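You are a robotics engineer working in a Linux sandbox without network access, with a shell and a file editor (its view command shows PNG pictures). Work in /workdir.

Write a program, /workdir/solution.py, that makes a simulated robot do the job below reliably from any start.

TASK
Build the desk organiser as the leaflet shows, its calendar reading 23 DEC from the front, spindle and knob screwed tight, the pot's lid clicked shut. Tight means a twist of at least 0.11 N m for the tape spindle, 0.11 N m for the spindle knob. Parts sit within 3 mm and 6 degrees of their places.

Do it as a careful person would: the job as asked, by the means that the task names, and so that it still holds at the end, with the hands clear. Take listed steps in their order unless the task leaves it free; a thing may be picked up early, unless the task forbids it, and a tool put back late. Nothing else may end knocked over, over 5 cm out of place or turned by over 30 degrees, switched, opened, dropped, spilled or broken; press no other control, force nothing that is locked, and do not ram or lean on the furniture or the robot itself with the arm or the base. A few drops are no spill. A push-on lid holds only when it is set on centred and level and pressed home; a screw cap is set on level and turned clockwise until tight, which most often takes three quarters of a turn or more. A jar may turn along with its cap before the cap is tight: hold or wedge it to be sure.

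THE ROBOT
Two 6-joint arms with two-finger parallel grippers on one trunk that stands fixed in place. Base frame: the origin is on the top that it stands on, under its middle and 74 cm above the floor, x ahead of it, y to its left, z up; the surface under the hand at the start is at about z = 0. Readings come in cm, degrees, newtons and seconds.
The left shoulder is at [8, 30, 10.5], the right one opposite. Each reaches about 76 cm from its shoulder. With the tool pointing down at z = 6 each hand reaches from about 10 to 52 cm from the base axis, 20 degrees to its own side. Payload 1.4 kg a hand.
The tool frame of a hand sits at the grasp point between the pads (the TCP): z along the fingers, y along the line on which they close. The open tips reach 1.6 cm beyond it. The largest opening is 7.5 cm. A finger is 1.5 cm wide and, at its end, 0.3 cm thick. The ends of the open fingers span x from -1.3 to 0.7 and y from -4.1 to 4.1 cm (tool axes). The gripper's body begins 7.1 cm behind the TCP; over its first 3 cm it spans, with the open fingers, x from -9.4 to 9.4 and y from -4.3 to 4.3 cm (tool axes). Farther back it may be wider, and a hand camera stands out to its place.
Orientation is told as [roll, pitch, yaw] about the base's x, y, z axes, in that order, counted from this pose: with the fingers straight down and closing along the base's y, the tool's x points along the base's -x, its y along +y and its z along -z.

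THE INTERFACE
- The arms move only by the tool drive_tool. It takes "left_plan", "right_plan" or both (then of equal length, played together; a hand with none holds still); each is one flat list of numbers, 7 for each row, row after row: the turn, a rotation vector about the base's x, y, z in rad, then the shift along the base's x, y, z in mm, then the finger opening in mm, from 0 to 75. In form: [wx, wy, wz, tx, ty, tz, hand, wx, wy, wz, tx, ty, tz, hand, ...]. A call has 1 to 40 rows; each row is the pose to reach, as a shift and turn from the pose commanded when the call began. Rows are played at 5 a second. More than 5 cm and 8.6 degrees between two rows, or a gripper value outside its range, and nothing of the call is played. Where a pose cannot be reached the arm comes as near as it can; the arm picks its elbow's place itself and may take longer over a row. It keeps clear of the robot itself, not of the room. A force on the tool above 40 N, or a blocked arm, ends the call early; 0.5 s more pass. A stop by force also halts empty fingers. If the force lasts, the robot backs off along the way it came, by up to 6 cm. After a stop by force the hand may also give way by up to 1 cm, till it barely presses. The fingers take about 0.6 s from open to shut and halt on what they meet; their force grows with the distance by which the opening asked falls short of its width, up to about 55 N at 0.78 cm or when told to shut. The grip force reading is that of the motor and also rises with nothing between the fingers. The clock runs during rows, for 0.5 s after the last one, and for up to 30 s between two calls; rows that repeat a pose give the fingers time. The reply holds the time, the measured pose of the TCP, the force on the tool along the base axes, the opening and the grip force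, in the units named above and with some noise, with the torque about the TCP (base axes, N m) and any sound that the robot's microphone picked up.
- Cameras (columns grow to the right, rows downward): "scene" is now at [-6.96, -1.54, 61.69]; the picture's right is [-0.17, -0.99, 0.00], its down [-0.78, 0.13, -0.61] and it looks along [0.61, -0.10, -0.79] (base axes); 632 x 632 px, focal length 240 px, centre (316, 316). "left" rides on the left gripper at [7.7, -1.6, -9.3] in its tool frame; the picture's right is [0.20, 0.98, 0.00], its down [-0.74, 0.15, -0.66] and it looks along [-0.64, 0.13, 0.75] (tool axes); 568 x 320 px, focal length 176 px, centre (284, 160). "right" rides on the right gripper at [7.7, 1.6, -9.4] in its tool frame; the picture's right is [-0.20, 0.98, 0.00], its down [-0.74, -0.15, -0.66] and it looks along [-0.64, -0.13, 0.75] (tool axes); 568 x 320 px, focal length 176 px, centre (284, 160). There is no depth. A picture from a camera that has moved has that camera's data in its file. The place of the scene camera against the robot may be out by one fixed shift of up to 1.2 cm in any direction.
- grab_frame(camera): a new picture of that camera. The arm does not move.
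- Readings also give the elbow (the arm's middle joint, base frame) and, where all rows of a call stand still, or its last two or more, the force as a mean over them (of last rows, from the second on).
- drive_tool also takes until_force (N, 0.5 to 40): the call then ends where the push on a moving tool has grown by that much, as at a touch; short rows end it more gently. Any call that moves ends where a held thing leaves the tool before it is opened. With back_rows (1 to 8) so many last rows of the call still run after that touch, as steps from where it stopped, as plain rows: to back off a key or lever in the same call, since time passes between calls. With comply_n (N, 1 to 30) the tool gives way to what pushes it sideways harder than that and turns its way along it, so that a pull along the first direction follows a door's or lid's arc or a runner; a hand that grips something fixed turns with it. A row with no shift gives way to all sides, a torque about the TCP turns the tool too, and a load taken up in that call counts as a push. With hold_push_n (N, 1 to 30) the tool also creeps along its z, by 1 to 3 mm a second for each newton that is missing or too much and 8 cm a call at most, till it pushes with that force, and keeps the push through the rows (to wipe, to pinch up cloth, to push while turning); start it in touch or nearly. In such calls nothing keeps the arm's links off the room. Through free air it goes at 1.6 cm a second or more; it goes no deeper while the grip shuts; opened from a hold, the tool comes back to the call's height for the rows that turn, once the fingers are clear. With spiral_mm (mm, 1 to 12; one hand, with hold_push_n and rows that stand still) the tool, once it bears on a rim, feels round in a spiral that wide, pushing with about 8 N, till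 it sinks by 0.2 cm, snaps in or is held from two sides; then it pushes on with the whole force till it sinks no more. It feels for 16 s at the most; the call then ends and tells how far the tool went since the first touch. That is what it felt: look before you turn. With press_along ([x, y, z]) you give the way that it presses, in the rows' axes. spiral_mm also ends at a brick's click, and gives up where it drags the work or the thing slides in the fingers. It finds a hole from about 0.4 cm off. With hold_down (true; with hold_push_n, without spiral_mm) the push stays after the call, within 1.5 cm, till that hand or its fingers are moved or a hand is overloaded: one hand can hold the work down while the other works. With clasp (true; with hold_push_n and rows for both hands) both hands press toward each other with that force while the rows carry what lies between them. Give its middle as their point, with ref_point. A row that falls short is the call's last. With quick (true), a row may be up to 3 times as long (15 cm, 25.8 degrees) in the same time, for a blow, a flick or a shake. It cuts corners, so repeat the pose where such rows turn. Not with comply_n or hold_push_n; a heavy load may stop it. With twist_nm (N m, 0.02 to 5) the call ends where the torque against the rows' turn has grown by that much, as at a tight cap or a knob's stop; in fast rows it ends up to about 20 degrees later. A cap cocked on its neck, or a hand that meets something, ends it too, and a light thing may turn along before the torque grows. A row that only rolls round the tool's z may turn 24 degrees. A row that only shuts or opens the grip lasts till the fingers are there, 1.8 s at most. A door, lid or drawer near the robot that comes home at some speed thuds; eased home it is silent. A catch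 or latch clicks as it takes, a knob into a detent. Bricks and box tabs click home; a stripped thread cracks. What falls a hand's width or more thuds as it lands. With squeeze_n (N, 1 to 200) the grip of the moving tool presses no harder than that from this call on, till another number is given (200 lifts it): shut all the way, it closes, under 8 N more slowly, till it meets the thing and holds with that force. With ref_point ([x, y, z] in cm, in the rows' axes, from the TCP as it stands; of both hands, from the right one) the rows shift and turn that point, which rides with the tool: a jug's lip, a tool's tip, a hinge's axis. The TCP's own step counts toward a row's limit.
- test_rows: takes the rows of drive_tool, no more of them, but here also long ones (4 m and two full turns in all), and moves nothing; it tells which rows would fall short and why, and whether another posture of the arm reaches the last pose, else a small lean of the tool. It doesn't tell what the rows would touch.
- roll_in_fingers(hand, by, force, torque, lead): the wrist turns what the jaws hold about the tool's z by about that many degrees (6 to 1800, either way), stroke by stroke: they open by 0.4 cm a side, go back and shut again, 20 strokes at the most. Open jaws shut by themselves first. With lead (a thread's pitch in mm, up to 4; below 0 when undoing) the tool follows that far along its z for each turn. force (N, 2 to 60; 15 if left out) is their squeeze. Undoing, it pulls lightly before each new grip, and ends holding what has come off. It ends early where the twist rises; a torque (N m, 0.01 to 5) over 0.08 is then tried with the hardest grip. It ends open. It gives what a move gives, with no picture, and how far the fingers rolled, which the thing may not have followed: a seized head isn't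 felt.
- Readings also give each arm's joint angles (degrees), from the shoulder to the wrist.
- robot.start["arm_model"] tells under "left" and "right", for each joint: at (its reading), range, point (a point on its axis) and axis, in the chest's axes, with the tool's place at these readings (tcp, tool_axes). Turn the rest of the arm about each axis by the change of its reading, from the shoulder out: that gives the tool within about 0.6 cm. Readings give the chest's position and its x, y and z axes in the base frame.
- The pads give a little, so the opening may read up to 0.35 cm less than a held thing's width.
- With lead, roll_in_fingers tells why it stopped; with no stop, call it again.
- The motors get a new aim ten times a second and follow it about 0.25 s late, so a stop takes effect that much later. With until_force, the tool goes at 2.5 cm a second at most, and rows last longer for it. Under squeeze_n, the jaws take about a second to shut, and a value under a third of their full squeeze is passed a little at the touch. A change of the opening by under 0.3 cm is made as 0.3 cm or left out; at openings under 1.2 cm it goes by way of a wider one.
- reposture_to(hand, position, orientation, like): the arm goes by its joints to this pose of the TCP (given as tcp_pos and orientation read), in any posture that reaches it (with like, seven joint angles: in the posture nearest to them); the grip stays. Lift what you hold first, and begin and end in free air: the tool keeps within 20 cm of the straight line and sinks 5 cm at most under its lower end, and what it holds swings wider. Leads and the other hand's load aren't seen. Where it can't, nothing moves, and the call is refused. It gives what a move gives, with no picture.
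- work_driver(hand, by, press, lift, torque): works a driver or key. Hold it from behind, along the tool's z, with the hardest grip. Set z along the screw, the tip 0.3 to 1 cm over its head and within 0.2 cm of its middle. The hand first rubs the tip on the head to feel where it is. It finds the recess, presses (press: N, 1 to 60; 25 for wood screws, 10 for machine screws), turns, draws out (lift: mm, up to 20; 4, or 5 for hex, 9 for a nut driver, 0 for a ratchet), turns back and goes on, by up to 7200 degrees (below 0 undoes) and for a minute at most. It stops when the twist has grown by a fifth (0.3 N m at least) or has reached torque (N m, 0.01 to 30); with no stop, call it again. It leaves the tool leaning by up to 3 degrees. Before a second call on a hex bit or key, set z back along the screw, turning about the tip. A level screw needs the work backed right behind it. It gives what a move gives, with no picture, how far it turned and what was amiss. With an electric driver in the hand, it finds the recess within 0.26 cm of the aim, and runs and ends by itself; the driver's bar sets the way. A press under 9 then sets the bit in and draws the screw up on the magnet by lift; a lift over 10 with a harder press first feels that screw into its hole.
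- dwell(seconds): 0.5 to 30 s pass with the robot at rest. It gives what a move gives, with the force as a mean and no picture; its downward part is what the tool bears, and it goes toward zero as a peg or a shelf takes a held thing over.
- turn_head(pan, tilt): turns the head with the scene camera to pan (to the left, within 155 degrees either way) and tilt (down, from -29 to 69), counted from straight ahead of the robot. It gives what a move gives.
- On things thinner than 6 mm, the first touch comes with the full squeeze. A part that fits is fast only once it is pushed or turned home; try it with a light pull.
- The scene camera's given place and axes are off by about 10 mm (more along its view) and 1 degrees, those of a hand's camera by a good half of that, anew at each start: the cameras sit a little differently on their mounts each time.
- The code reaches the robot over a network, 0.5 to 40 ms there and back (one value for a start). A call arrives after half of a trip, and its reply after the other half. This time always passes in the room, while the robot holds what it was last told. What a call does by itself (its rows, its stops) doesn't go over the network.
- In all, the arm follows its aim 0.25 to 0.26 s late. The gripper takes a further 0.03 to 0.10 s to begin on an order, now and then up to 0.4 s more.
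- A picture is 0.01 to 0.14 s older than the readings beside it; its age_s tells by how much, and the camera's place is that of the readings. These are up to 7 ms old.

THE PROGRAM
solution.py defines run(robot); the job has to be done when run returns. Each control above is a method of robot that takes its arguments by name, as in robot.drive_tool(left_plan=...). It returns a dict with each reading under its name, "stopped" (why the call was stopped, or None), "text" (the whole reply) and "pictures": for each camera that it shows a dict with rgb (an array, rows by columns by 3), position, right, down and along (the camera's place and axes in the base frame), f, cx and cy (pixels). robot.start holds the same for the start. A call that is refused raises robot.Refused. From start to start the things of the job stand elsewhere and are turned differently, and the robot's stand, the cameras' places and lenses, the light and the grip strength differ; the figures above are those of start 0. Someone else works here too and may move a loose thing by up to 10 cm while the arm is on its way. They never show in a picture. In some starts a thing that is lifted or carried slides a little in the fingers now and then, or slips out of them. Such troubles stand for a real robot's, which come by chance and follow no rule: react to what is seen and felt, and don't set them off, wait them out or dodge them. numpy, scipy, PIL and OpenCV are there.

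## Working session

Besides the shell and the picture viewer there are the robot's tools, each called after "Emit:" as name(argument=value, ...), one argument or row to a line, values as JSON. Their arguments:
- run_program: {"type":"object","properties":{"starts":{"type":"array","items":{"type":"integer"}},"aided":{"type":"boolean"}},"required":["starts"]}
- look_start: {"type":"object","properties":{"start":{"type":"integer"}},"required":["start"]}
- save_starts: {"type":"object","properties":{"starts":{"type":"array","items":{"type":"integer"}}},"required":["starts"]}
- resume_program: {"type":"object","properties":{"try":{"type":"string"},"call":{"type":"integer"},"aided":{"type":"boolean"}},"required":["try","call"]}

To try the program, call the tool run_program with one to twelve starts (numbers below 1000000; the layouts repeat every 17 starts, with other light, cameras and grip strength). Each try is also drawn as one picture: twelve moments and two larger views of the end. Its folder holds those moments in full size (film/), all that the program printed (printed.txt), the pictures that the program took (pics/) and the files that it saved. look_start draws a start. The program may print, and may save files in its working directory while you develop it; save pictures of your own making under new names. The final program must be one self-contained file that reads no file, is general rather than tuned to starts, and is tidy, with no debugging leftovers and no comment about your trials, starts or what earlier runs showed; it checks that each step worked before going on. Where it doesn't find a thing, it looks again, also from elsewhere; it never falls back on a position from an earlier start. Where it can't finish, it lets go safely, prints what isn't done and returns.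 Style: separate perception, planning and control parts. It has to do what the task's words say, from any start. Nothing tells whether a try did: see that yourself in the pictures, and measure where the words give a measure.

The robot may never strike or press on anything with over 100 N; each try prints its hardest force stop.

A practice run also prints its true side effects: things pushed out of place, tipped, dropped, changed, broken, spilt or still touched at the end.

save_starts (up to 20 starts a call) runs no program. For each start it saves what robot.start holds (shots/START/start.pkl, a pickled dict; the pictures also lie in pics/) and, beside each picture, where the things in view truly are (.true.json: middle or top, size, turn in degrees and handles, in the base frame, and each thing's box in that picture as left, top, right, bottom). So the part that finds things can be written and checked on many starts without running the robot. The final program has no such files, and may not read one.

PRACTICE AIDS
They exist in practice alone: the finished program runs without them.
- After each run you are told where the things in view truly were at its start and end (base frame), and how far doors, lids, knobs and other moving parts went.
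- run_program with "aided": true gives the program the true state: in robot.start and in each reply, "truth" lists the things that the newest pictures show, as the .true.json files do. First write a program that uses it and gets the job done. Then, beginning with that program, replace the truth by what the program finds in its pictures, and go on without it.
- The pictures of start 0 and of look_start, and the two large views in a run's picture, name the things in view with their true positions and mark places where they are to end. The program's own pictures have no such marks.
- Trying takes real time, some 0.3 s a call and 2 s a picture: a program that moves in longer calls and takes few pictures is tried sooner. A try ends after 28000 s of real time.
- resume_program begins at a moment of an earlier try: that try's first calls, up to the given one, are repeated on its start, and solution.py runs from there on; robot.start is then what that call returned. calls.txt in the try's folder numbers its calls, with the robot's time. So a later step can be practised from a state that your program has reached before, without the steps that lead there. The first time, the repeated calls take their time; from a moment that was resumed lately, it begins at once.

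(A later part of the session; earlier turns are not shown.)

Emit:
run_program(
  starts=[119,120,123,125,128,132,134,122,126,136,137,140],
)

```text
start 119: the program ran to its end; ended at 1129 s after 482 calls; force stops 0; side effects: none; picture: runs/028_start119/film.png
truly, at the start (base frame, cm): organiser base middle [28.4, -18.3, 1.5], turned -89.0 degrees; letter divider middle [34.8, 32.1, 2.9], turned -94.0 degrees; letter divider middle [23.7, 33.0, 3.7], turned -94.0 degrees; letter divider middle [40.4, 31.7, 4.4], turned -94.0 degrees; letter divider middle [29.2, 32.5, 5.2], turned -94.0 degrees; pencil cup middle [39.3, -48.5, 5.3], turned 90.0 degrees; pencil cup middle [42.1, -60.5, 4.6], turned 132.0 degrees; pencil cup middle [39.3, -40.5, 3.8], turned 90.0 degrees; date cube middle [40.3, -12.2, 1.8], turned -155.0 degrees; date cube middle [30.5, 19.4, 3.4], turned -4.0 degrees; month bar middle [23.1, 20.0, 3.1], turned -94.0 degrees; clip pot middle [31.5, -39.2, 2.4], turned 90.0 degrees; tape roll middle [20.5, -54.0, 1.6], turned -178.0 degrees; tape roll middle [21.1, -43.1, 1.6], turned 99.0 degrees; tape roll middle [29.9, -65.0, 0.8], turned -1.0 degrees; clip pot lid middle [31.5, -45.4, 2.1], turned 90.0 degrees
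truly, at the end (base frame, cm): organiser base middle [28.3, -18.7, 1.5], turned -90.0 degrees; letter divider middle [23.5, -8.3, 3.3], turned 90.0 degrees; letter divider middle [26.7, -8.3, 4.1], turned 90.0 degrees; letter divider middle [29.9, -8.2, 4.8], turned 90.0 degrees; letter divider middle [33.1, -8.3, 5.6], turned 90.0 degrees; pencil cup middle [32.1, -17.2, 5.9], turned 150.0 degrees; pencil cup middle [32.1, -23.4, 5.2], turned -27.0 degrees; pencil cup middle [32.1, -29.6, 4.4], turned 110.0 degrees; date cube middle [26.5, -15.9, 3.3], turned -90.0 degrees; date cube middle [26.5, -19.9, 3.3], turned -90.0 degrees; month bar middle [22.9, -17.9, 2.2], turned -90.0 degrees; clip pot middle [24.8, -25.4, 3.0], turned -161.0 degrees; tape roll middle [24.8, -31.3, 2.8], turned 153.0 degrees; tape roll middle [24.7, -31.3, 4.3], turned 110.0 degrees; tape roll middle [24.8, -31.3, 5.8], turned 121.0 degrees; clip pot lid middle [24.8, -25.4, 5.3], turned -132.0 degrees
calls 482 t 1128 rubs 4; 370 something has moved; The organiser is built.

start 120: the program ran to its end; ended at 2636 s after 1115 calls; force stops 0; side effects: none; picture: runs/028_start120/film.png
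truly, at the start (base frame, cm): organiser base middle [27.5, -17.0, 1.5], turned -90.0 degrees; letter divider middle [34.3, 32.0, 2.9], turned -90.0 degrees; letter divider middle [23.1, 32.0, 3.7], turned -90.0 degrees; letter divider middle [39.9, 32.0, 4.4], turned -90.0 degrees; letter divider middle [28.7, 32.0, 5.2], turned -90.0 degrees; pencil cup middle [49.7, -57.4, 2.4], turned 86.0 degrees; pencil cup middle [21.2, -59.7, 4.6], turned 95.0 degrees; pencil cup middle [39.3, -34.9, 3.6], turned -65.0 degrees; date cube middle [43.1, 8.7, 1.8], turned 159.0 degrees; date cube middle [31.0, 19.0, 3.4], turned 0.0 degrees; month bar middle [23.5, 19.0, 3.1], turned -90.0 degrees; clip pot middle [31.5, -39.2, 2.4], turned 90.0 degrees; tape roll middle [43.4, -64.8, 0.8], turned 67.0 degrees; tape roll middle [23.7, -40.5, 1.6], turned 90.0 degrees; tape roll middle [40.1, -48.4, 1.6], turned 90.0 degrees; clip pot lid middle [31.5, -45.4, 2.1], turned 90.0 degrees
truly, at the end (base frame, cm): organiser base middle [27.4, -17.5, 1.5], turned -91.0 degrees; letter divider middle [22.9, -6.8, 3.3], turned 88.0 degrees; letter divider middle [26.1, -6.9, 4.1], turned 89.0 degrees; letter divider middle [29.3, -7.0, 4.8], turned 89.0 degrees; letter divider middle [32.5, -7.1, 5.6], turned 89.0 degrees; pencil cup middle [31.3, -16.1, 5.9], turned 53.0 degrees; pencil cup middle [31.1, -22.2, 5.2], turned -14.0 degrees; pencil cup middle [30.9, -28.5, 4.4], turned 152.0 degrees; date cube middle [25.7, -14.6, 3.3], turned -91.0 degrees; date cube middle [25.6, -18.6, 3.3], turned -91.0 degrees; month bar middle [22.0, -16.5, 2.2], turned -91.0 degrees; clip pot middle [23.7, -24.0, 3.0], turned -104.0 degrees; tape roll middle [23.4, -30.0, 2.8], turned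 154.0 degrees; tape roll middle [23.4, -29.9, 4.3], turned 38.0 degrees; tape roll middle [23.5, -29.9, 5.8], turned -101.0 degrees; clip pot lid middle [23.7, -24.0, 5.3], turned -174.0 degrees
calls 1115 t 2636 rubs 2; 270 white divider has slid in fingers; 420 teal cup has slid in fingers; 575 pot was not found; 632 pot was not found; 690 pot was not found; 749 pot was not found; 812 pot was not found; 875 pot was not found; 937 pot was not found; 996 pot was not found; 1054 pot was not found; 1115 pot was not found; Stopped: the pot could not be fitted (the pot was not found).; Not done: pot, lid.

start 123: the program ran to its end; ended at 2800 s after 1094 calls; force stops 0; side effects: none; picture: runs/028_start123/film.png
truly, at the start (base frame, cm): organiser base middle [29.3, -18.0, 1.5], turned -88.0 degrees; letter divider middle [32.0, 33.2, 2.9], turned -85.0 degrees; letter divider middle [20.8, 32.3, 3.7], turned -85.0 degrees; letter divider middle [37.6, 33.7, 4.4], turned -85.0 degrees; letter divider middle [26.4, 32.8, 5.2], turned -85.0 degrees; pencil cup middle [22.2, -55.3, 5.3], turned -133.0 degrees; pencil cup middle [41.8, -48.2, 4.6], turned 97.0 degrees; pencil cup middle [40.5, -39.1, 3.8], turned 79.0 degrees; date cube middle [45.4, 14.3, 1.8], turned 82.0 degrees; date cube middle [29.7, 20.0, 3.4], turned 5.0 degrees; month bar middle [22.2, 19.4, 3.1], turned -85.0 degrees; clip pot middle [31.5, -39.2, 2.4], turned 90.0 degrees; tape roll middle [36.6, -65.7, 0.8], turned -26.0 degrees; tape roll middle [20.7, -45.0, 1.6], turned 103.0 degrees; tape roll middle [25.2, -65.2, 0.8], turned -152.0 degrees; clip pot lid middle [31.5, -45.4, 2.1], turned 90.0 degrees
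truly, at the end (base frame, cm): organiser base middle [29.2, -18.5, 1.5], turned -88.0 degrees; letter divider middle [24.1, -8.2, 3.3], turned 92.0 degrees; letter divider middle [27.3, -8.1, 4.1], turned 92.0 degrees; letter divider middle [30.5, -8.0, 4.8], turned 92.0 degrees; letter divider middle [33.7, -7.8, 5.6], turned 92.0 degrees; pencil cup middle [33.0, -16.9, 5.9], turned 99.0 degrees; pencil cup middle [41.8, -48.2, 4.6], turned 97.0 degrees; pencil cup middle [40.5, -39.1, 3.8], turned 79.0 degrees; date cube middle [27.4, -15.8, 3.3], turned -88.0 degrees; date cube middle [27.5, -19.8, 3.3], turned -88.0 degrees; month bar middle [23.8, -17.9, 2.2], turned -88.0 degrees; clip pot middle [25.9, -25.3, 3.0], turned 131.0 degrees; tape roll middle [26.2, -31.2, 2.8], turned 126.0 degrees; tape roll middle [26.2, -31.2, 4.3], turned 84.0 degrees; tape roll middle [26.1, -31.1, 5.8], turned -30.0 degrees; clip pot lid middle [25.9, -25.3, 5.3], turned 21.0 degrees
calls 1094 t 2800 rubs 5; 544 pot was not found; 601 pot was not found; 664 pot was not found; 725 pot was not found; 789 pot was not found; 851 pot was not found; 914 pot was not found; 974 pot was not found; 1039 pot was not found; DEVSTOP

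start 125: the program ran to its end; ended at 1183 s after 514 calls; force stops 0; side effects: none; picture: runs/028_start125/film.png
truly, at the start (base frame, cm): organiser base middle [29.8, -17.6, 1.5], turned -86.0 degrees; letter divider middle [33.6, 32.2, 2.9], turned -90.0 degrees; letter divider middle [22.4, 32.2, 3.7], turned -90.0 degrees; letter divider middle [39.2, 32.3, 4.4], turned -90.0 degrees; letter divider middle [28.0, 32.2, 5.2], turned -90.0 degrees; pencil cup middle [25.9, -64.6, 4.5], turned -34.0 degrees; pencil cup middle [44.8, -59.7, 4.2], turned -138.0 degrees; pencil cup middle [42.8, -34.3, 3.5], turned -71.0 degrees; date cube middle [49.3, 21.6, 1.8], turned -63.0 degrees; date cube middle [30.4, 19.2, 3.4], turned 0.0 degrees; month bar middle [22.9, 19.2, 3.1], turned -90.0 degrees; clip pot middle [31.5, -39.2, 2.4], turned 90.0 degrees; tape roll middle [23.9, -48.5, 1.6], turned 57.0 degrees; tape roll middle [40.8, -47.8, 1.6], turned 42.0 degrees; clip pot lid middle [31.5, -45.4, 2.1], turned 90.0 degrees; tape spindle middle [31.5, -51.6, 3.8], turned 90.0 degrees
truly, at the end (base frame, cm): organiser base middle [29.3, -17.9, 1.5], turned -88.0 degrees; letter divider middle [24.2, -7.5, 3.3], turned -88.0 degrees; letter divider middle [27.4, -7.5, 4.1], turned 92.0 degrees; letter divider middle [30.6, -7.4, 4.8], turned 92.0 degrees; letter divider middle [33.8, -7.3, 5.6], turned 92.0 degrees; pencil cup middle [33.0, -16.3, 5.9], turned 56.0 degrees; pencil cup middle [33.3, -22.5, 5.2], turned -58.0 degrees; pencil cup middle [33.4, -28.7, 4.4], turned 140.0 degrees; date cube middle [27.5, -15.2, 3.3], turned -88.0 degrees; date cube middle [27.5, -19.2, 3.3], turned -88.0 degrees; month bar middle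 [23.8, -17.3, 2.2], turned -88.0 degrees; clip pot middle [25.9, -24.7, 3.0], turned 91.0 degrees; tape roll middle [26.0, -30.6, 2.8], turned 100.0 degrees; tape roll middle [26.1, -30.6, 4.3], turned 144.0 degrees; tape roll middle [26.0, -30.6, 5.8], turned 34.0 degrees; clip pot lid middle [25.9, -24.7, 5.3], turned 132.0 degrees
calls 514 t 1182 rubs 7; 343 orange cube has slid in fingers; The organiser is built.

start 128: the program ran to its end; ended at 1096 s after 460 calls; force stops 0; side effects: none; picture: runs/028_start128/film.png
truly, at the start (base frame, cm): organiser base middle [29.3, -16.4, 1.5], turned -94.0 degrees; letter divider middle [34.3, 32.0, 2.9], turned -90.0 degrees; letter divider middle [23.1, 32.0, 3.7], turned -90.0 degrees; letter divider middle [39.9, 32.0, 4.4], turned -90.0 degrees; letter divider middle [28.7, 32.0, 5.2], turned -90.0 degrees; pencil cup middle [38.1, -65.5, 4.5], turned 124.0 degrees; pencil cup middle [29.9, -66.0, 3.8], turned 9.0 degrees; pencil cup middle [23.3, -38.4, 3.8], turned 42.0 degrees; date cube middle [42.3, 16.1, 3.4], turned -9.0 degrees; date cube middle [31.0, 19.0, 3.4], turned 0.0 degrees; month bar middle [23.5, 19.0, 3.1], turned -90.0 degrees; clip pot middle [31.5, -39.2, 2.4], turned 90.0 degrees; tape roll middle [40.1, -52.6, 1.6], turned 170.0 degrees; tape roll middle [21.3, -64.8, 0.8], turned 155.0 degrees; tape roll middle [20.2, -49.7, 1.6], turned -116.0 degrees; clip pot lid middle [31.5, -45.4, 2.1], turned 90.0 degrees
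truly, at the end (base frame, cm): organiser base middle [28.5, -17.0, 1.5], turned -97.0 degrees; letter divider middle [25.0, -5.9, 3.3], turned -97.0 degrees; letter divider middle [28.2, -6.3, 4.1], turned 83.0 degrees; letter divider middle [31.4, -6.7, 4.8], turned 83.0 degrees; letter divider middle [34.5, -7.1, 5.6], turned 83.0 degrees; pencil cup middle [32.5, -15.9, 5.9], turned -23.0 degrees; pencil cup middle [31.7, -22.1, 5.2], turned -102.0 degrees; pencil cup middle [30.9, -28.2, 4.4], turned 75.0 degrees; date cube middle [27.1, -13.9, 3.3], turned -97.0 degrees; date cube middle [26.6, -17.9, 3.3], turned -97.0 degrees; month bar middle [23.2, -15.5, 2.2], turned -97.0 degrees; clip pot middle [24.1, -23.1, 3.0], turned -158.0 degrees; tape roll middle [23.4, -29.0, 2.8], turned -178.0 degrees; tape roll middle [23.4, -29.0, 4.3], turned -33.0 degrees; tape roll middle [23.4, -29.0, 5.8], turned -33.0 degrees; clip pot lid middle [24.1, -23.1, 5.3], turned 125.0 degrees
calls 460 t 1095 rubs 6; 190 teal divider has slid in fingers; 314 orange cube has slid in fingers; The organiser is built.

start 132: the program ran to its end; ended at 1063 s after 450 calls; force stops 0; side effects: none; picture: runs/028_start132/film.png
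truly, at the start (base frame, cm): organiser base middle [29.1, -17.6, 1.5], turned -89.0 degrees; letter divider middle [32.7, 32.2, 2.9], turned -89.0 degrees; letter divider middle [21.5, 32.1, 3.7], turned -89.0 degrees; letter divider middle [38.3, 32.2, 4.4], turned -89.0 degrees; letter divider middle [27.1, 32.1, 5.2], turned -89.0 degrees; pencil cup middle [39.3, -48.5, 5.3], turned 90.0 degrees; pencil cup middle [44.0, -64.7, 3.8], turned 62.0 degrees; pencil cup middle [35.1, -65.7, 3.0], turned 148.0 degrees; date cube middle [46.7, 33.7, 1.8], turned 35.0 degrees; date cube middle [29.5, 19.2, 3.4], turned 1.0 degrees; month bar middle [22.0, 19.1, 3.1], turned -89.0 degrees; clip pot middle [31.5, -39.2, 2.4], turned 90.0 degrees; tape roll middle [26.4, -66.5, 0.8], turned 11.0 degrees; tape roll middle [23.7, -40.5, 1.6], turned 90.0 degrees; tape roll middle [37.8, -41.8, 1.6], turned 74.0 degrees; clip pot lid middle [31.5, -45.4, 2.1], turned 90.0 degrees
truly, at the end (base frame, cm): organiser base middle [27.8, -18.5, 1.5], turned -92.0 degrees; letter divider middle [23.5, -7.8, 3.3], turned -92.0 degrees; letter divider middle [26.7, -7.9, 4.1], turned 88.0 degrees; letter divider middle [29.8, -8.1, 4.8], turned 88.0 degrees; letter divider middle [33.0, -8.2, 5.6], turned 87.0 degrees; pencil cup middle [31.7, -17.1, 5.9], turned -12.0 degrees; pencil cup middle [31.3, -23.3, 5.2], turned 170.0 degrees; pencil cup middle [31.1, -29.4, 4.4], turned -144.0 degrees; date cube middle [26.2, -15.6, 3.3], turned -92.0 degrees; date cube middle [26.0, -19.5, 3.3], turned -93.0 degrees; month bar middle [22.4, -17.5, 2.2], turned -92.0 degrees; clip pot middle [23.9, -24.9, 3.0], turned -93.0 degrees; tape roll middle [23.6, -30.9, 2.8], turned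 169.0 degrees; tape roll middle [23.6, -30.8, 4.3], turned 27.0 degrees; tape roll middle [23.6, -30.8, 5.8], turned 11.0 degrees; clip pot lid middle [23.9, -24.9, 5.3], turned -132.0 degrees
calls 450 t 1063 rubs 0; The organiser is built.

start 134: the program ran to its end; ended at 1058 s after 480 calls; force stops 0; side effects: none; picture: runs/028_start134/film.png
truly, at the start (base frame, cm): organiser base middle [28.6, -15.9, 1.5], turned -90.0 degrees; letter divider middle [34.3, 31.9, 2.9], turned -92.0 degrees; letter divider middle [23.1, 32.3, 3.7], turned -92.0 degrees; letter divider middle [39.9, 31.7, 4.4], turned -92.0 degrees; letter divider middle [28.7, 32.1, 5.2], turned -92.0 degrees; pencil cup middle [42.8, -43.6, 5.3], turned -114.0 degrees; pencil cup middle [42.4, -65.9, 3.8], turned -9.0 degrees; pencil cup middle [23.5, -64.3, 3.0], turned -92.0 degrees; date cube middle [38.3, 21.7, 3.4], turned -2.0 degrees; date cube middle [30.6, 19.0, 3.4], turned -2.0 degrees; month bar middle [23.1, 19.3, 3.1], turned -92.0 degrees; clip pot middle [31.2, -38.3, 2.4], turned 94.0 degrees; tape roll middle [23.3, -54.4, 1.6], turned -154.0 degrees; tape roll middle [21.2, -37.9, 1.6], turned 68.0 degrees; tape roll middle [20.3, -46.2, 1.6], turned -158.0 degrees; clip pot lid middle [31.6, -44.5, 2.1], turned 94.0 degrees
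truly, at the end (base frame, cm): organiser base middle [28.3, -16.2, 1.5], turned -91.0 degrees; letter divider middle [23.7, -5.6, 3.3], turned 89.0 degrees; letter divider middle [26.9, -5.7, 4.1], turned 89.0 degrees; letter divider middle [30.1, -5.8, 4.8], turned 89.0 degrees; letter divider middle [33.3, -5.8, 5.6], turned 88.0 degrees; pencil cup middle [32.1, -14.8, 5.9], turned -105.0 degrees; pencil cup middle [32.0, -20.9, 5.2], turned -159.0 degrees; pencil cup middle [31.9, -27.2, 4.4], turned 177.0 degrees; date cube middle [26.6, -13.4, 3.3], turned -91.0 degrees; date cube middle [26.5, -17.4, 3.3], turned -91.0 degrees; month bar middle [22.9, -15.3, 2.2], turned -91.0 degrees; clip pot middle [24.5, -22.7, 3.0], turned 115.0 degrees; tape roll middle [24.5, -28.7, 2.8], turned -55.0 degrees; tape roll middle [24.4, -28.7, 4.3], turned 127.0 degrees; tape roll middle [24.5, -28.7, 5.8], turned -140.0 degrees; clip pot lid middle [24.5, -22.7, 5.3], turned 174.0 degrees
calls 480 t 1058 rubs 0; 452 yellow cup was not made out; The organiser is built.

start 122: the program ran to its end; ended at 1238 s after 535 calls; force stops 0; side effects: none; picture: runs/028_start122/film.png
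truly, at the start (base frame, cm): organiser base middle [30.3, -16.2, 1.5], turned -93.0 degrees; letter divider middle [34.3, 32.0, 2.9], turned -90.0 degrees; letter divider middle [23.1, 32.0, 3.7], turned -90.0 degrees; letter divider middle [39.9, 32.0, 4.4], turned -90.0 degrees; letter divider middle [28.7, 32.0, 5.2], turned -90.0 degrees; pencil cup middle [48.3, -54.4, 2.4], turned -91.0 degrees; pencil cup middle [27.2, -66.8, 3.8], turned -57.0 degrees; pencil cup middle [38.5, -40.8, 3.8], turned 87.0 degrees; date cube middle [46.6, 20.1, 1.8], turned 124.0 degrees; date cube middle [31.0, 19.0, 3.4], turned 0.0 degrees; month bar middle [23.5, 19.0, 3.1], turned -90.0 degrees; clip pot middle [30.8, -39.1, 2.4], turned 87.0 degrees; tape roll middle [22.0, -55.9, 1.6], turned 87.0 degrees; tape roll middle [21.0, -39.5, 1.6], turned -94.0 degrees; tape roll middle [42.2, -58.3, 1.3], turned -104.0 degrees; clip pot lid middle [30.4, -45.3, 2.1], turned 87.0 degrees
truly, at the end (base frame, cm): organiser base middle [30.0, -16.6, 1.5], turned -95.0 degrees; letter divider middle [26.1, -5.7, 3.3], turned 85.0 degrees; letter divider middle [29.3, -6.0, 4.1], turned 85.0 degrees; letter divider middle [32.5, -6.2, 4.8], turned 85.0 degrees; letter divider middle [35.7, -6.6, 5.6], turned 85.0 degrees; pencil cup middle [33.9, -15.5, 5.9], turned 150.0 degrees; pencil cup middle [33.3, -21.6, 5.2], turned -162.0 degrees; pencil cup middle [32.8, -27.7, 4.4], turned 91.0 degrees; date cube middle [28.5, -13.7, 3.3], turned -95.0 degrees; date cube middle [28.1, -17.7, 3.3], turned -95.0 degrees; month bar middle [24.6, -15.3, 2.2], turned -95.0 degrees; clip pot middle [25.8, -22.9, 3.0], turned -78.0 degrees; tape roll middle [25.2, -28.8, 2.8], turned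 102.0 degrees; tape roll middle [25.2, -28.8, 4.3], turned -89.0 degrees; tape roll middle [25.2, -28.8, 5.8], turned -59.0 degrees; clip pot lid middle [25.8, -22.9, 5.3], turned -140.0 degrees
calls 535 t 1237 rubs 5; 435 something has moved; The organiser is built.

start 126: the program ran to its end; ended at 1262 s after 566 calls; force stops 0; side effects: none; picture: runs/028_start126/film.png
truly, at the start (base frame, cm): organiser base middle [26.2, -15.9, 1.5], turned -96.0 degrees; letter divider middle [29.3, 32.0, 2.9], turned -90.0 degrees; letter divider middle [18.1, 32.0, 3.7], turned -90.0 degrees; letter divider middle [34.9, 32.0, 4.4], turned -90.0 degrees; letter divider middle [23.7, 32.0, 5.2], turned -90.0 degrees; pencil cup middle [32.4, -48.0, 5.3], turned 90.0 degrees; pencil cup middle [32.5, -40.0, 3.8], turned 90.0 degrees; date cube middle [42.6, 25.0, 1.8], turned 57.0 degrees; date cube middle [26.0, 19.0, 3.4], turned 0.0 degrees; month bar middle [18.5, 19.0, 3.1], turned -90.0 degrees; clip pot middle [24.7, -38.7, 2.4], turned 90.0 degrees; tape roll middle [19.1, -65.7, 0.8], turned -166.0 degrees; tape roll middle [29.1, -65.8, 0.8], turned 123.0 degrees; tape roll middle [16.0, -46.6, 1.6], turned -177.0 degrees; clip pot lid middle [24.6, -44.9, 2.1], turned 90.0 degrees; tape spindle middle [24.6, -51.1, 3.8], turned 90.0 degrees
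truly, at the end (base frame, cm): organiser base middle [25.5, -16.8, 1.5], turned -98.0 degrees; letter divider middle [22.2, -5.7, 3.3], turned 82.0 degrees; letter divider middle [25.3, -6.1, 4.1], turned -98.0 degrees; letter divider middle [28.5, -6.5, 4.8], turned 82.0 degrees; letter divider middle [31.7, -7.0, 5.6], turned 82.0 degrees; pencil cup middle [29.4, -15.8, 5.9], turned 97.0 degrees; pencil cup middle [28.7, -21.9, 5.2], turned -157.0 degrees; pencil cup middle [27.8, -28.1, 4.4], turned -63.0 degrees; date cube middle [24.2, -13.7, 3.3], turned -98.0 degrees; date cube middle [23.6, -17.8, 3.3], turned -98.0 degrees; month bar middle [20.2, -15.2, 2.2], turned -98.0 degrees; clip pot middle [21.0, -22.7, 3.0], turned 92.0 degrees; tape roll middle [20.2, -28.7, 2.8], turned -55.0 degrees; tape roll middle [20.3, -28.7, 4.3], turned 52.0 degrees; tape roll middle [20.3, -28.7, 5.8], turned -141.0 degrees; clip pot lid middle [21.0, -22.7, 5.3], turned -133.0 degrees
calls 566 t 1261 rubs 0; 387 something has moved; 507 teal cup has slid in fingers; 526 orange cup has slid in fingers; 547 yellow cup has slid in fingers; The organiser is built.

start 136: the program ran to its end; ended at 1121 s after 476 calls; force stops 0; side effects: none; picture: runs/028_start136/film.png
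truly, at the start (base frame, cm): organiser base middle [28.4, -18.3, 1.5], turned -89.0 degrees; letter divider middle [34.8, 32.1, 2.9], turned -94.0 degrees; letter divider middle [23.7, 33.0, 3.7], turned -94.0 degrees; letter divider middle [40.4, 31.7, 4.4], turned -94.0 degrees; letter divider middle [29.2, 32.5, 5.2], turned -94.0 degrees; pencil cup middle [39.3, -48.5, 5.3], turned 90.0 degrees; pencil cup middle [42.1, -60.5, 4.6], turned 132.0 degrees; pencil cup middle [39.3, -40.5, 3.8], turned 90.0 degrees; date cube middle [40.3, -12.2, 1.8], turned -155.0 degrees; date cube middle [30.5, 19.4, 3.4], turned -4.0 degrees; month bar middle [23.1, 20.0, 3.1], turned -94.0 degrees; clip pot middle [31.5, -39.2, 2.4], turned 90.0 degrees; tape roll middle [20.5, -54.0, 1.6], turned -178.0 degrees; tape roll middle [21.1, -43.1, 1.6], turned 99.0 degrees; tape roll middle [29.9, -65.0, 0.8], turned -1.0 degrees; clip pot lid middle [31.5, -45.4, 2.1], turned 90.0 degrees
truly, at the end (base frame, cm): organiser base middle [28.0, -18.8, 1.5], turned -91.0 degrees; letter divider middle [23.3, -8.1, 3.3], turned 89.0 degrees; letter divider middle [26.5, -8.3, 4.1], turned 89.0 degrees; letter divider middle [29.7, -8.3, 4.8], turned 89.0 degrees; letter divider middle [32.9, -8.4, 5.6], turned 89.0 degrees; pencil cup middle [31.7, -17.3, 5.9], turned 145.0 degrees; pencil cup middle [31.7, -23.5, 5.2], turned -30.0 degrees; pencil cup middle [31.6, -29.7, 4.4], turned 148.0 degrees; date cube middle [26.3, -15.9, 3.3], turned -91.0 degrees; date cube middle [26.2, -19.9, 3.3], turned -91.0 degrees; month bar middle [22.6, -17.9, 2.2], turned -91.0 degrees; clip pot middle [24.2, -25.3, 3.0], turned -69.0 degrees; tape roll middle [24.1, -31.2, 2.8], turned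 150.0 degrees; tape roll middle [24.1, -31.2, 4.3], turned 136.0 degrees; tape roll middle [24.2, -31.3, 5.8], turned 164.0 degrees; clip pot lid middle [24.2, -25.3, 5.3], turned -153.0 degrees
calls 476 t 1121 rubs 6; The organiser is built.

start 137: the program ran to its end; ended at 2137 s after 850 calls; force stops 0; side effects: none; picture: runs/028_start137/film.png
truly, at the start (base frame, cm): organiser base middle [27.5, -17.0, 1.5], turned -90.0 degrees; letter divider middle [34.3, 32.0, 2.9], turned -90.0 degrees; letter divider middle [23.1, 32.0, 3.7], turned -90.0 degrees; letter divider middle [39.9, 32.0, 4.4], turned -90.0 degrees; letter divider middle [28.7, 32.0, 5.2], turned -90.0 degrees; pencil cup middle [49.7, -57.4, 2.4], turned 86.0 degrees; pencil cup middle [21.2, -59.7, 4.6], turned 95.0 degrees; pencil cup middle [39.3, -34.9, 3.6], turned -65.0 degrees; date cube middle [43.1, 8.7, 1.8], turned 159.0 degrees; date cube middle [31.0, 19.0, 3.4], turned 0.0 degrees; month bar middle [23.5, 19.0, 3.1], turned -90.0 degrees; clip pot middle [31.5, -39.2, 2.4], turned 90.0 degrees; tape roll middle [43.4, -64.8, 0.8], turned 67.0 degrees; tape roll middle [23.7, -40.5, 1.6], turned 90.0 degrees; tape roll middle [40.1, -48.4, 1.6], turned 90.0 degrees; clip pot lid middle [31.5, -45.4, 2.1], turned 90.0 degrees
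truly, at the end (base frame, cm): organiser base middle [27.1, -17.6, 1.5], turned -91.0 degrees; letter divider middle [34.1, 32.0, 2.9], turned -90.0 degrees; letter divider middle [23.1, 32.0, 3.7], turned -90.0 degrees; letter divider middle [36.9, 32.0, 3.8], turned -90.0 degrees; letter divider middle [32.2, -7.2, 5.6], turned 89.0 degrees; pencil cup middle [49.7, -57.4, 2.4], turned 86.0 degrees; pencil cup middle [21.2, -59.7, 4.6], turned 95.0 degrees; pencil cup middle [39.3, -34.9, 3.6], turned -65.0 degrees; date cube middle [43.1, 8.7, 1.8], turned 159.0 degrees; date cube middle [31.0, 19.0, 3.4], turned 0.0 degrees; month bar middle [23.5, 19.0, 3.1], turned -90.0 degrees; clip pot middle [31.5, -39.2, 2.4], turned 90.0 degrees; tape roll middle [23.1, -30.1, 2.8], turned 27.0 degrees; tape roll middle [23.2, -30.1, 4.3], turned 149.0 degrees; tape roll middle [23.1, -30.1, 5.8], turned -130.0 degrees; clip pot lid middle [31.5, -45.4, 2.1], turned 90.0 degrees
calls 850 t 2137 rubs 0; ake orange divider to its; 585 there is no way to take orange divider to its; 657 there is no way to take orange divider to its; 718 there is no way to take orange divider to its; 786 there is no way to take orange divider to its; 849 there is no way to take orange divider to its; Stopped: the orange divider could not be fitted (there is no way to take the orange divider to its place).; Not done: orange divider, yellow divider, white divider, teal cube, orange cube, month bar, pot, lid, teal cup

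start 140: the program ran to its end; ended at 1217 s after 516 calls; force stops 0; side effects: none; picture: runs/028_start140/film.png
truly, at the start (base frame, cm): organiser base middle [29.3, -18.0, 1.5], turned -88.0 degrees; letter divider middle [32.0, 33.2, 2.9], turned -85.0 degrees; letter divider middle [20.8, 32.3, 3.7], turned -85.0 degrees; letter divider middle [37.6, 33.7, 4.4], turned -85.0 degrees; letter divider middle [26.4, 32.8, 5.2], turned -85.0 degrees; pencil cup middle [22.2, -55.3, 5.3], turned -133.0 degrees; pencil cup middle [41.8, -48.2, 4.6], turned 97.0 degrees; pencil cup middle [40.5, -39.1, 3.8], turned 79.0 degrees; date cube middle [45.4, 14.3, 1.8], turned 82.0 degrees; date cube middle [29.7, 20.0, 3.4], turned 5.0 degrees; month bar middle [22.2, 19.4, 3.1], turned -85.0 degrees; clip pot middle [31.5, -39.2, 2.4], turned 90.0 degrees; tape roll middle [36.6, -65.7, 0.8], turned -26.0 degrees; tape roll middle [25.2, -65.2, 0.8], turned -152.0 degrees; clip pot lid middle [31.5, -45.4, 2.1], turned 90.0 degrees; tape spindle middle [31.5, -51.6, 3.8], turned 90.0 degrees
truly, at the end (base frame, cm): organiser base middle [29.0, -18.3, 1.5], turned -89.0 degrees; letter divider middle [24.0, -7.8, 3.3], turned 91.0 degrees; letter divider middle [27.2, -7.7, 4.1], turned 91.0 degrees; letter divider middle [30.4, -7.7, 4.8], turned 91.0 degrees; letter divider middle [33.6, -7.6, 5.6], turned 91.0 degrees; pencil cup middle [32.8, -16.7, 5.9], turned 87.0 degrees; pencil cup middle [33.0, -22.9, 5.2], turned -22.0 degrees; pencil cup middle [33.1, -29.1, 4.4], turned -91.0 degrees; date cube middle [27.2, -15.4, 3.3], turned -89.0 degrees; date cube middle [27.3, -19.5, 3.3], turned -89.0 degrees; month bar middle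 [23.6, -17.5, 2.2], turned -89.0 degrees; clip pot middle [25.6, -25.0, 3.0], turned -89.0 degrees; tape roll middle [25.8, -30.9, 2.8], turned 135.0 degrees; tape roll middle [25.7, -30.9, 4.3], turned 113.0 degrees; tape roll middle [25.7, -30.9, 5.8], turned -152.0 degrees; clip pot lid middle [25.6, -25.0, 5.3], turned 172.0 degrees
calls 516 t 1217 rubs 2; 364 orange cube has slid in fingers; The organiser is built.
```

```bash
cd /workdir; for s in 120 123; do echo == $s; awk '/^MOVE.* pot /{f=1} f' runs/028_start$s/log.txt | grep -E "MOVE|look|SETB|releas|final" | head -42 | cut -c1-150; done
```

```text
== 120
MOVE call 374 cpu 37 pot right [ 31.4 -39.6   3.6] lean0 yaw-100 -> [ 23.7 -24.2   4.2] lean0 yaw68 seat
  look 378 right 
  look 383 right 
  look 385 right 
  look 390 right 
  look 392 right 
  released True [-0.01  0.01 -0.02] 0.21
MOVE call 392 cpu 38 lid right [ 31.3 -45.8   3.7] lean2 yaw-70 -> [ 23.8 -24.2   6.9] lean0 yaw28 seat
  look 394 right 
  look 400 right 
  look 402 right 
  look 407 right 
  look 412 right 
  released True [-0.01  0.02  0.04] 0.14
MOVE call 412 cpu 40 teal cup right [ 46.5 -57.9   2.9] lean18 yaw-4 -> [ 10.  -47.8   3. ] lean15 yaw15 spot
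  look 414 right 
  look 420 right 
  SETBACK the teal cup has slid in the fingers
MOVE call 420 cpu 41 teal cup right [  9.8 -47.8   4.9] lean15 yaw15 -> [ 15.3 -44.7   2.5] lean18 yaw-136 spot
  look 422 right 
  look 426 right 
  released True [ 30.84 -17.58  -3.53] 89.01
MOVE call 426 cpu 42 teal cup right [ 10.8 -48.4   2.8] lean37 yaw-135 -> [ 31.  -16.2   8.5] lean52 yaw-22 seat
  look 428 right 
  look 433 right 
  look 435 right 
  look 441 right 
  look 443 right 
  released True [0.01 0.01 0.05] 0.6
MOVE call 443 cpu 43 orange cup right [ 20.9 -60.1   6.7] lean0 yaw40 -> [ 31.2 -22.6   7.3] lean0 yaw-62 seat
  look 445 right 
  look 452 right 
  look 454 right 
  look 460 right 
  look 462 right 
  released True [ 0.01 -0.02 -0.03] 0.16
MOVE call 462 cpu 45 yellow cup right [ 39.4 -35.2   4.8] lean12 yaw89 -> [ 31.  -28.7   5.7] lean7 yaw-52 seat
  look 464 right 
  look 472 right 
  look 474 right 
  look 480 right 
  look 482 right 
== 123
MOVE call 387 cpu 45 pot right [ 30.4 -39.8   3.7] lean1 yaw-110 -> [ 24.9 -25.5   4.1] lean0 yaw71 seat
  look 390 right 
  look 396 right 
  look 398 right 
  look 405 right 
  look 407 right 
  released True [-0.    0.02 -0.02] 0.19
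MOVE call 407 cpu 46 lid right [ 30.2 -45.8   3.7] lean1 yaw-70 -> [ 24.9 -25.5   6.9] lean0 yaw1 seat
  look 409 right 
  look 414 right 
  look 416 right 
  look 418 right 
  look 423 right 
  released True [-0.01 -0.01 -0.02] 0.11
MOVE call 423 cpu 48 teal cup right [ 20.7 -55.7   8.2] lean1 yaw-100 -> [ 32.1 -17.3   8.7] lean0 yaw131 seat
  look 425 right 
  look 431 right 
  look 433 right 
  look 438 right 
  look 440 right 
  released True [-0.    0.   -0.01] 0.11
  look 442 right 
  look 444 right 
  look 446 right 
  look 448 right 
MOVE call 448 cpu 55 pot right [ 24.8 -25.5   4.5] lean5 yaw52 -> [ 24.9 -25.4   4.1] lean8 yaw-89 seat
  look 450 right 
  look 456 right 
  look 458 right 
  look 465 right 
  look 468 right 
  look 478 right 
  look 481 right 
  released False [-0. -0. -0.] 0.0
  look 483 right pot?
  look 485 right pot?
  look 487 right pot?
  look 489 scene pot:missing:illegible
  look 491 left pot?:illegible
  look 494 right pot:missing:illegible
  look 496 right pot:missing:illegible
  look 498 scene pot:missing:illegible
```

```bash
cd /workdir; awk '/^MOVE.*teal divider /{f=1} f' runs/028_start137/log.txt | head -70 | cut -c1-220
```

```text
MOVE call 193 cpu 17 teal divider left [29.4 32.   8.9] lean15 yaw90 -> [33.  -7.4  9.2] lean15 yaw-91 seat
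  look 196 left 
  pick teal divider seen True [-0.02  0.02 -0.  ] [0.03 0.01 0.03]
  settle [ 0.08  0.09 -0.13] [ 0.13  0.56 -0.02]
  settle [-0.14  0.04 -0.21] [-0.48  0.27  0.04]
  settle [-0.1  -0.03  0.06] [-0.1   0.18 -0.03]
  gripped 0.51 0.6
  grasped None
  merits [0.   0.43]
  look 203 scene 
  scene True True [-0.09  0.   -0.03  0.01  0.91 -0.01] [ 0.15 -0.42  3.21]
  look 204 left 
  held True True [-0.    0.02 -0.1  -0.02  0.69  0.18] [ 0.17 -0.44  3.28]
  lead [-1.  0.  0.]
  look 206 scene 
  scene True True [-0.02  0.02 -0.12  0.07  0.87  0.17] [ 0.23 -0.08  1.93]
  look 207 left 
  held True True [-0.    0.01 -0.13 -0.09  1.05  0.2 ] [ 0.18 -0.18  1.95]
  settle [0.19 0.02 0.14] [-0.11  0.24 -0.03]
  settle [0.07 0.01 0.17] [-0.38 -0.03 -0.05]
  settle [-0.02 -0.08  0.29] [ 0.08 -0.33  0.36]
  LAG 210 [-0.28 -0.17 -0.42] [-0.03 -0.58  0.61] margin 8.6
  probe 0.89 [0.19 0.   0.66]
  slid [-0.15  0.05  0.66]
  probe 0.3 [-0.05 -0.01  0.3 ]
  look 215 scene 
  scene True True [-0.    0.01 -0.14 -0.09  1.03  0.2 ] [-0.07 -0.11  0.27]
  look 216 left 
  held True True [ 0.01  0.02 -0.18 -0.1   1.08  0.18] [-0.12 -0.01  0.27]
  down True [-0.12 -0.01  0.23]
  look 219 left 
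  released True [-0.   -0.   -0.01] 0.09
MOVE call 219 cpu 19 orange divider left [40.7 32.1  7.4] lean8 yaw90 -> [29.9 -7.2  7.8] lean7 yaw-91 seat
  look 221 left 
  pick orange divider seen True [ 0.03 -0.02  0.  ] [ 0.01 -0.    0.07]
  settle [-0.33  0.01  0.04] [ 0.27 -0.33  0.07]
  settle [ 0.06  0.03 -0.01] [-0.02 -0.13 -0.17]
  settle [ 0.03 -0.02  0.07] [ 0.07  0.17 -0.12]
  gripped 0.51 0.6
  grasped None
  LAG 225 [ 0.05 -0.25 -0.44] [ 0.29  0.02 -0.05] margin 15.0
  merits [0.   0.43]
  LAG 227 [0.06 0.06 0.67] [-0.39 -0.08  0.04] margin 7.4
  look 228 scene 
  scene True True [ 0.18  0.02 -0.73 -0.03  1.66  0.11] [-0.21  0.02  3.35]
  look 229 left 
  held True True [ 0.19 -0.04 -0.67  0.13  2.69  0.1 ] [-0.23 -0.02  3.38]
  SETBACK the orange divider has slid in the fingers
  look 231 scene 
  scene True True [ 0.23 -0.02 -0.57  0.08  2.5   0.03] [-39.7   10.18   1.39]
  look 232 left 
  held True False [ 0.21 -0.02 -0.62  0.03  3.1   0.13] [-39.8   10.34   1.36]
  LAG 233 [0.38 0.02 0.87] [-1.13  0.71  0.46] margin 17.3
  view base [40.83 32.13  5.68] left
  LAG 239 [-0.27 -0.04 -0.82] [ 0.75 -0.36 -0.2 ] margin 7.2
  look 241 left orange divider:missing
  view base [29.85 -7.23  4.75] left
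  look 243 left orange divider:missing
  SETBACK there is no way to take the orange divider to its place
  view orange divider [38.  24.   2.5] left
  look 245 left orange divider:missing
  view orange divider [29.  24.   2.5] left
  look 247 left orange divider:missing
  view orange divider [20.  30.   2.5] left
  look 249 left orange divider:missing
  look 251 scene orange divider?
  view orange divider [41.   31.82  1.34] left
  look 253 left orange divider:missing
  view orange divider [35.  33.   2.5] left
  look 255 left 
```

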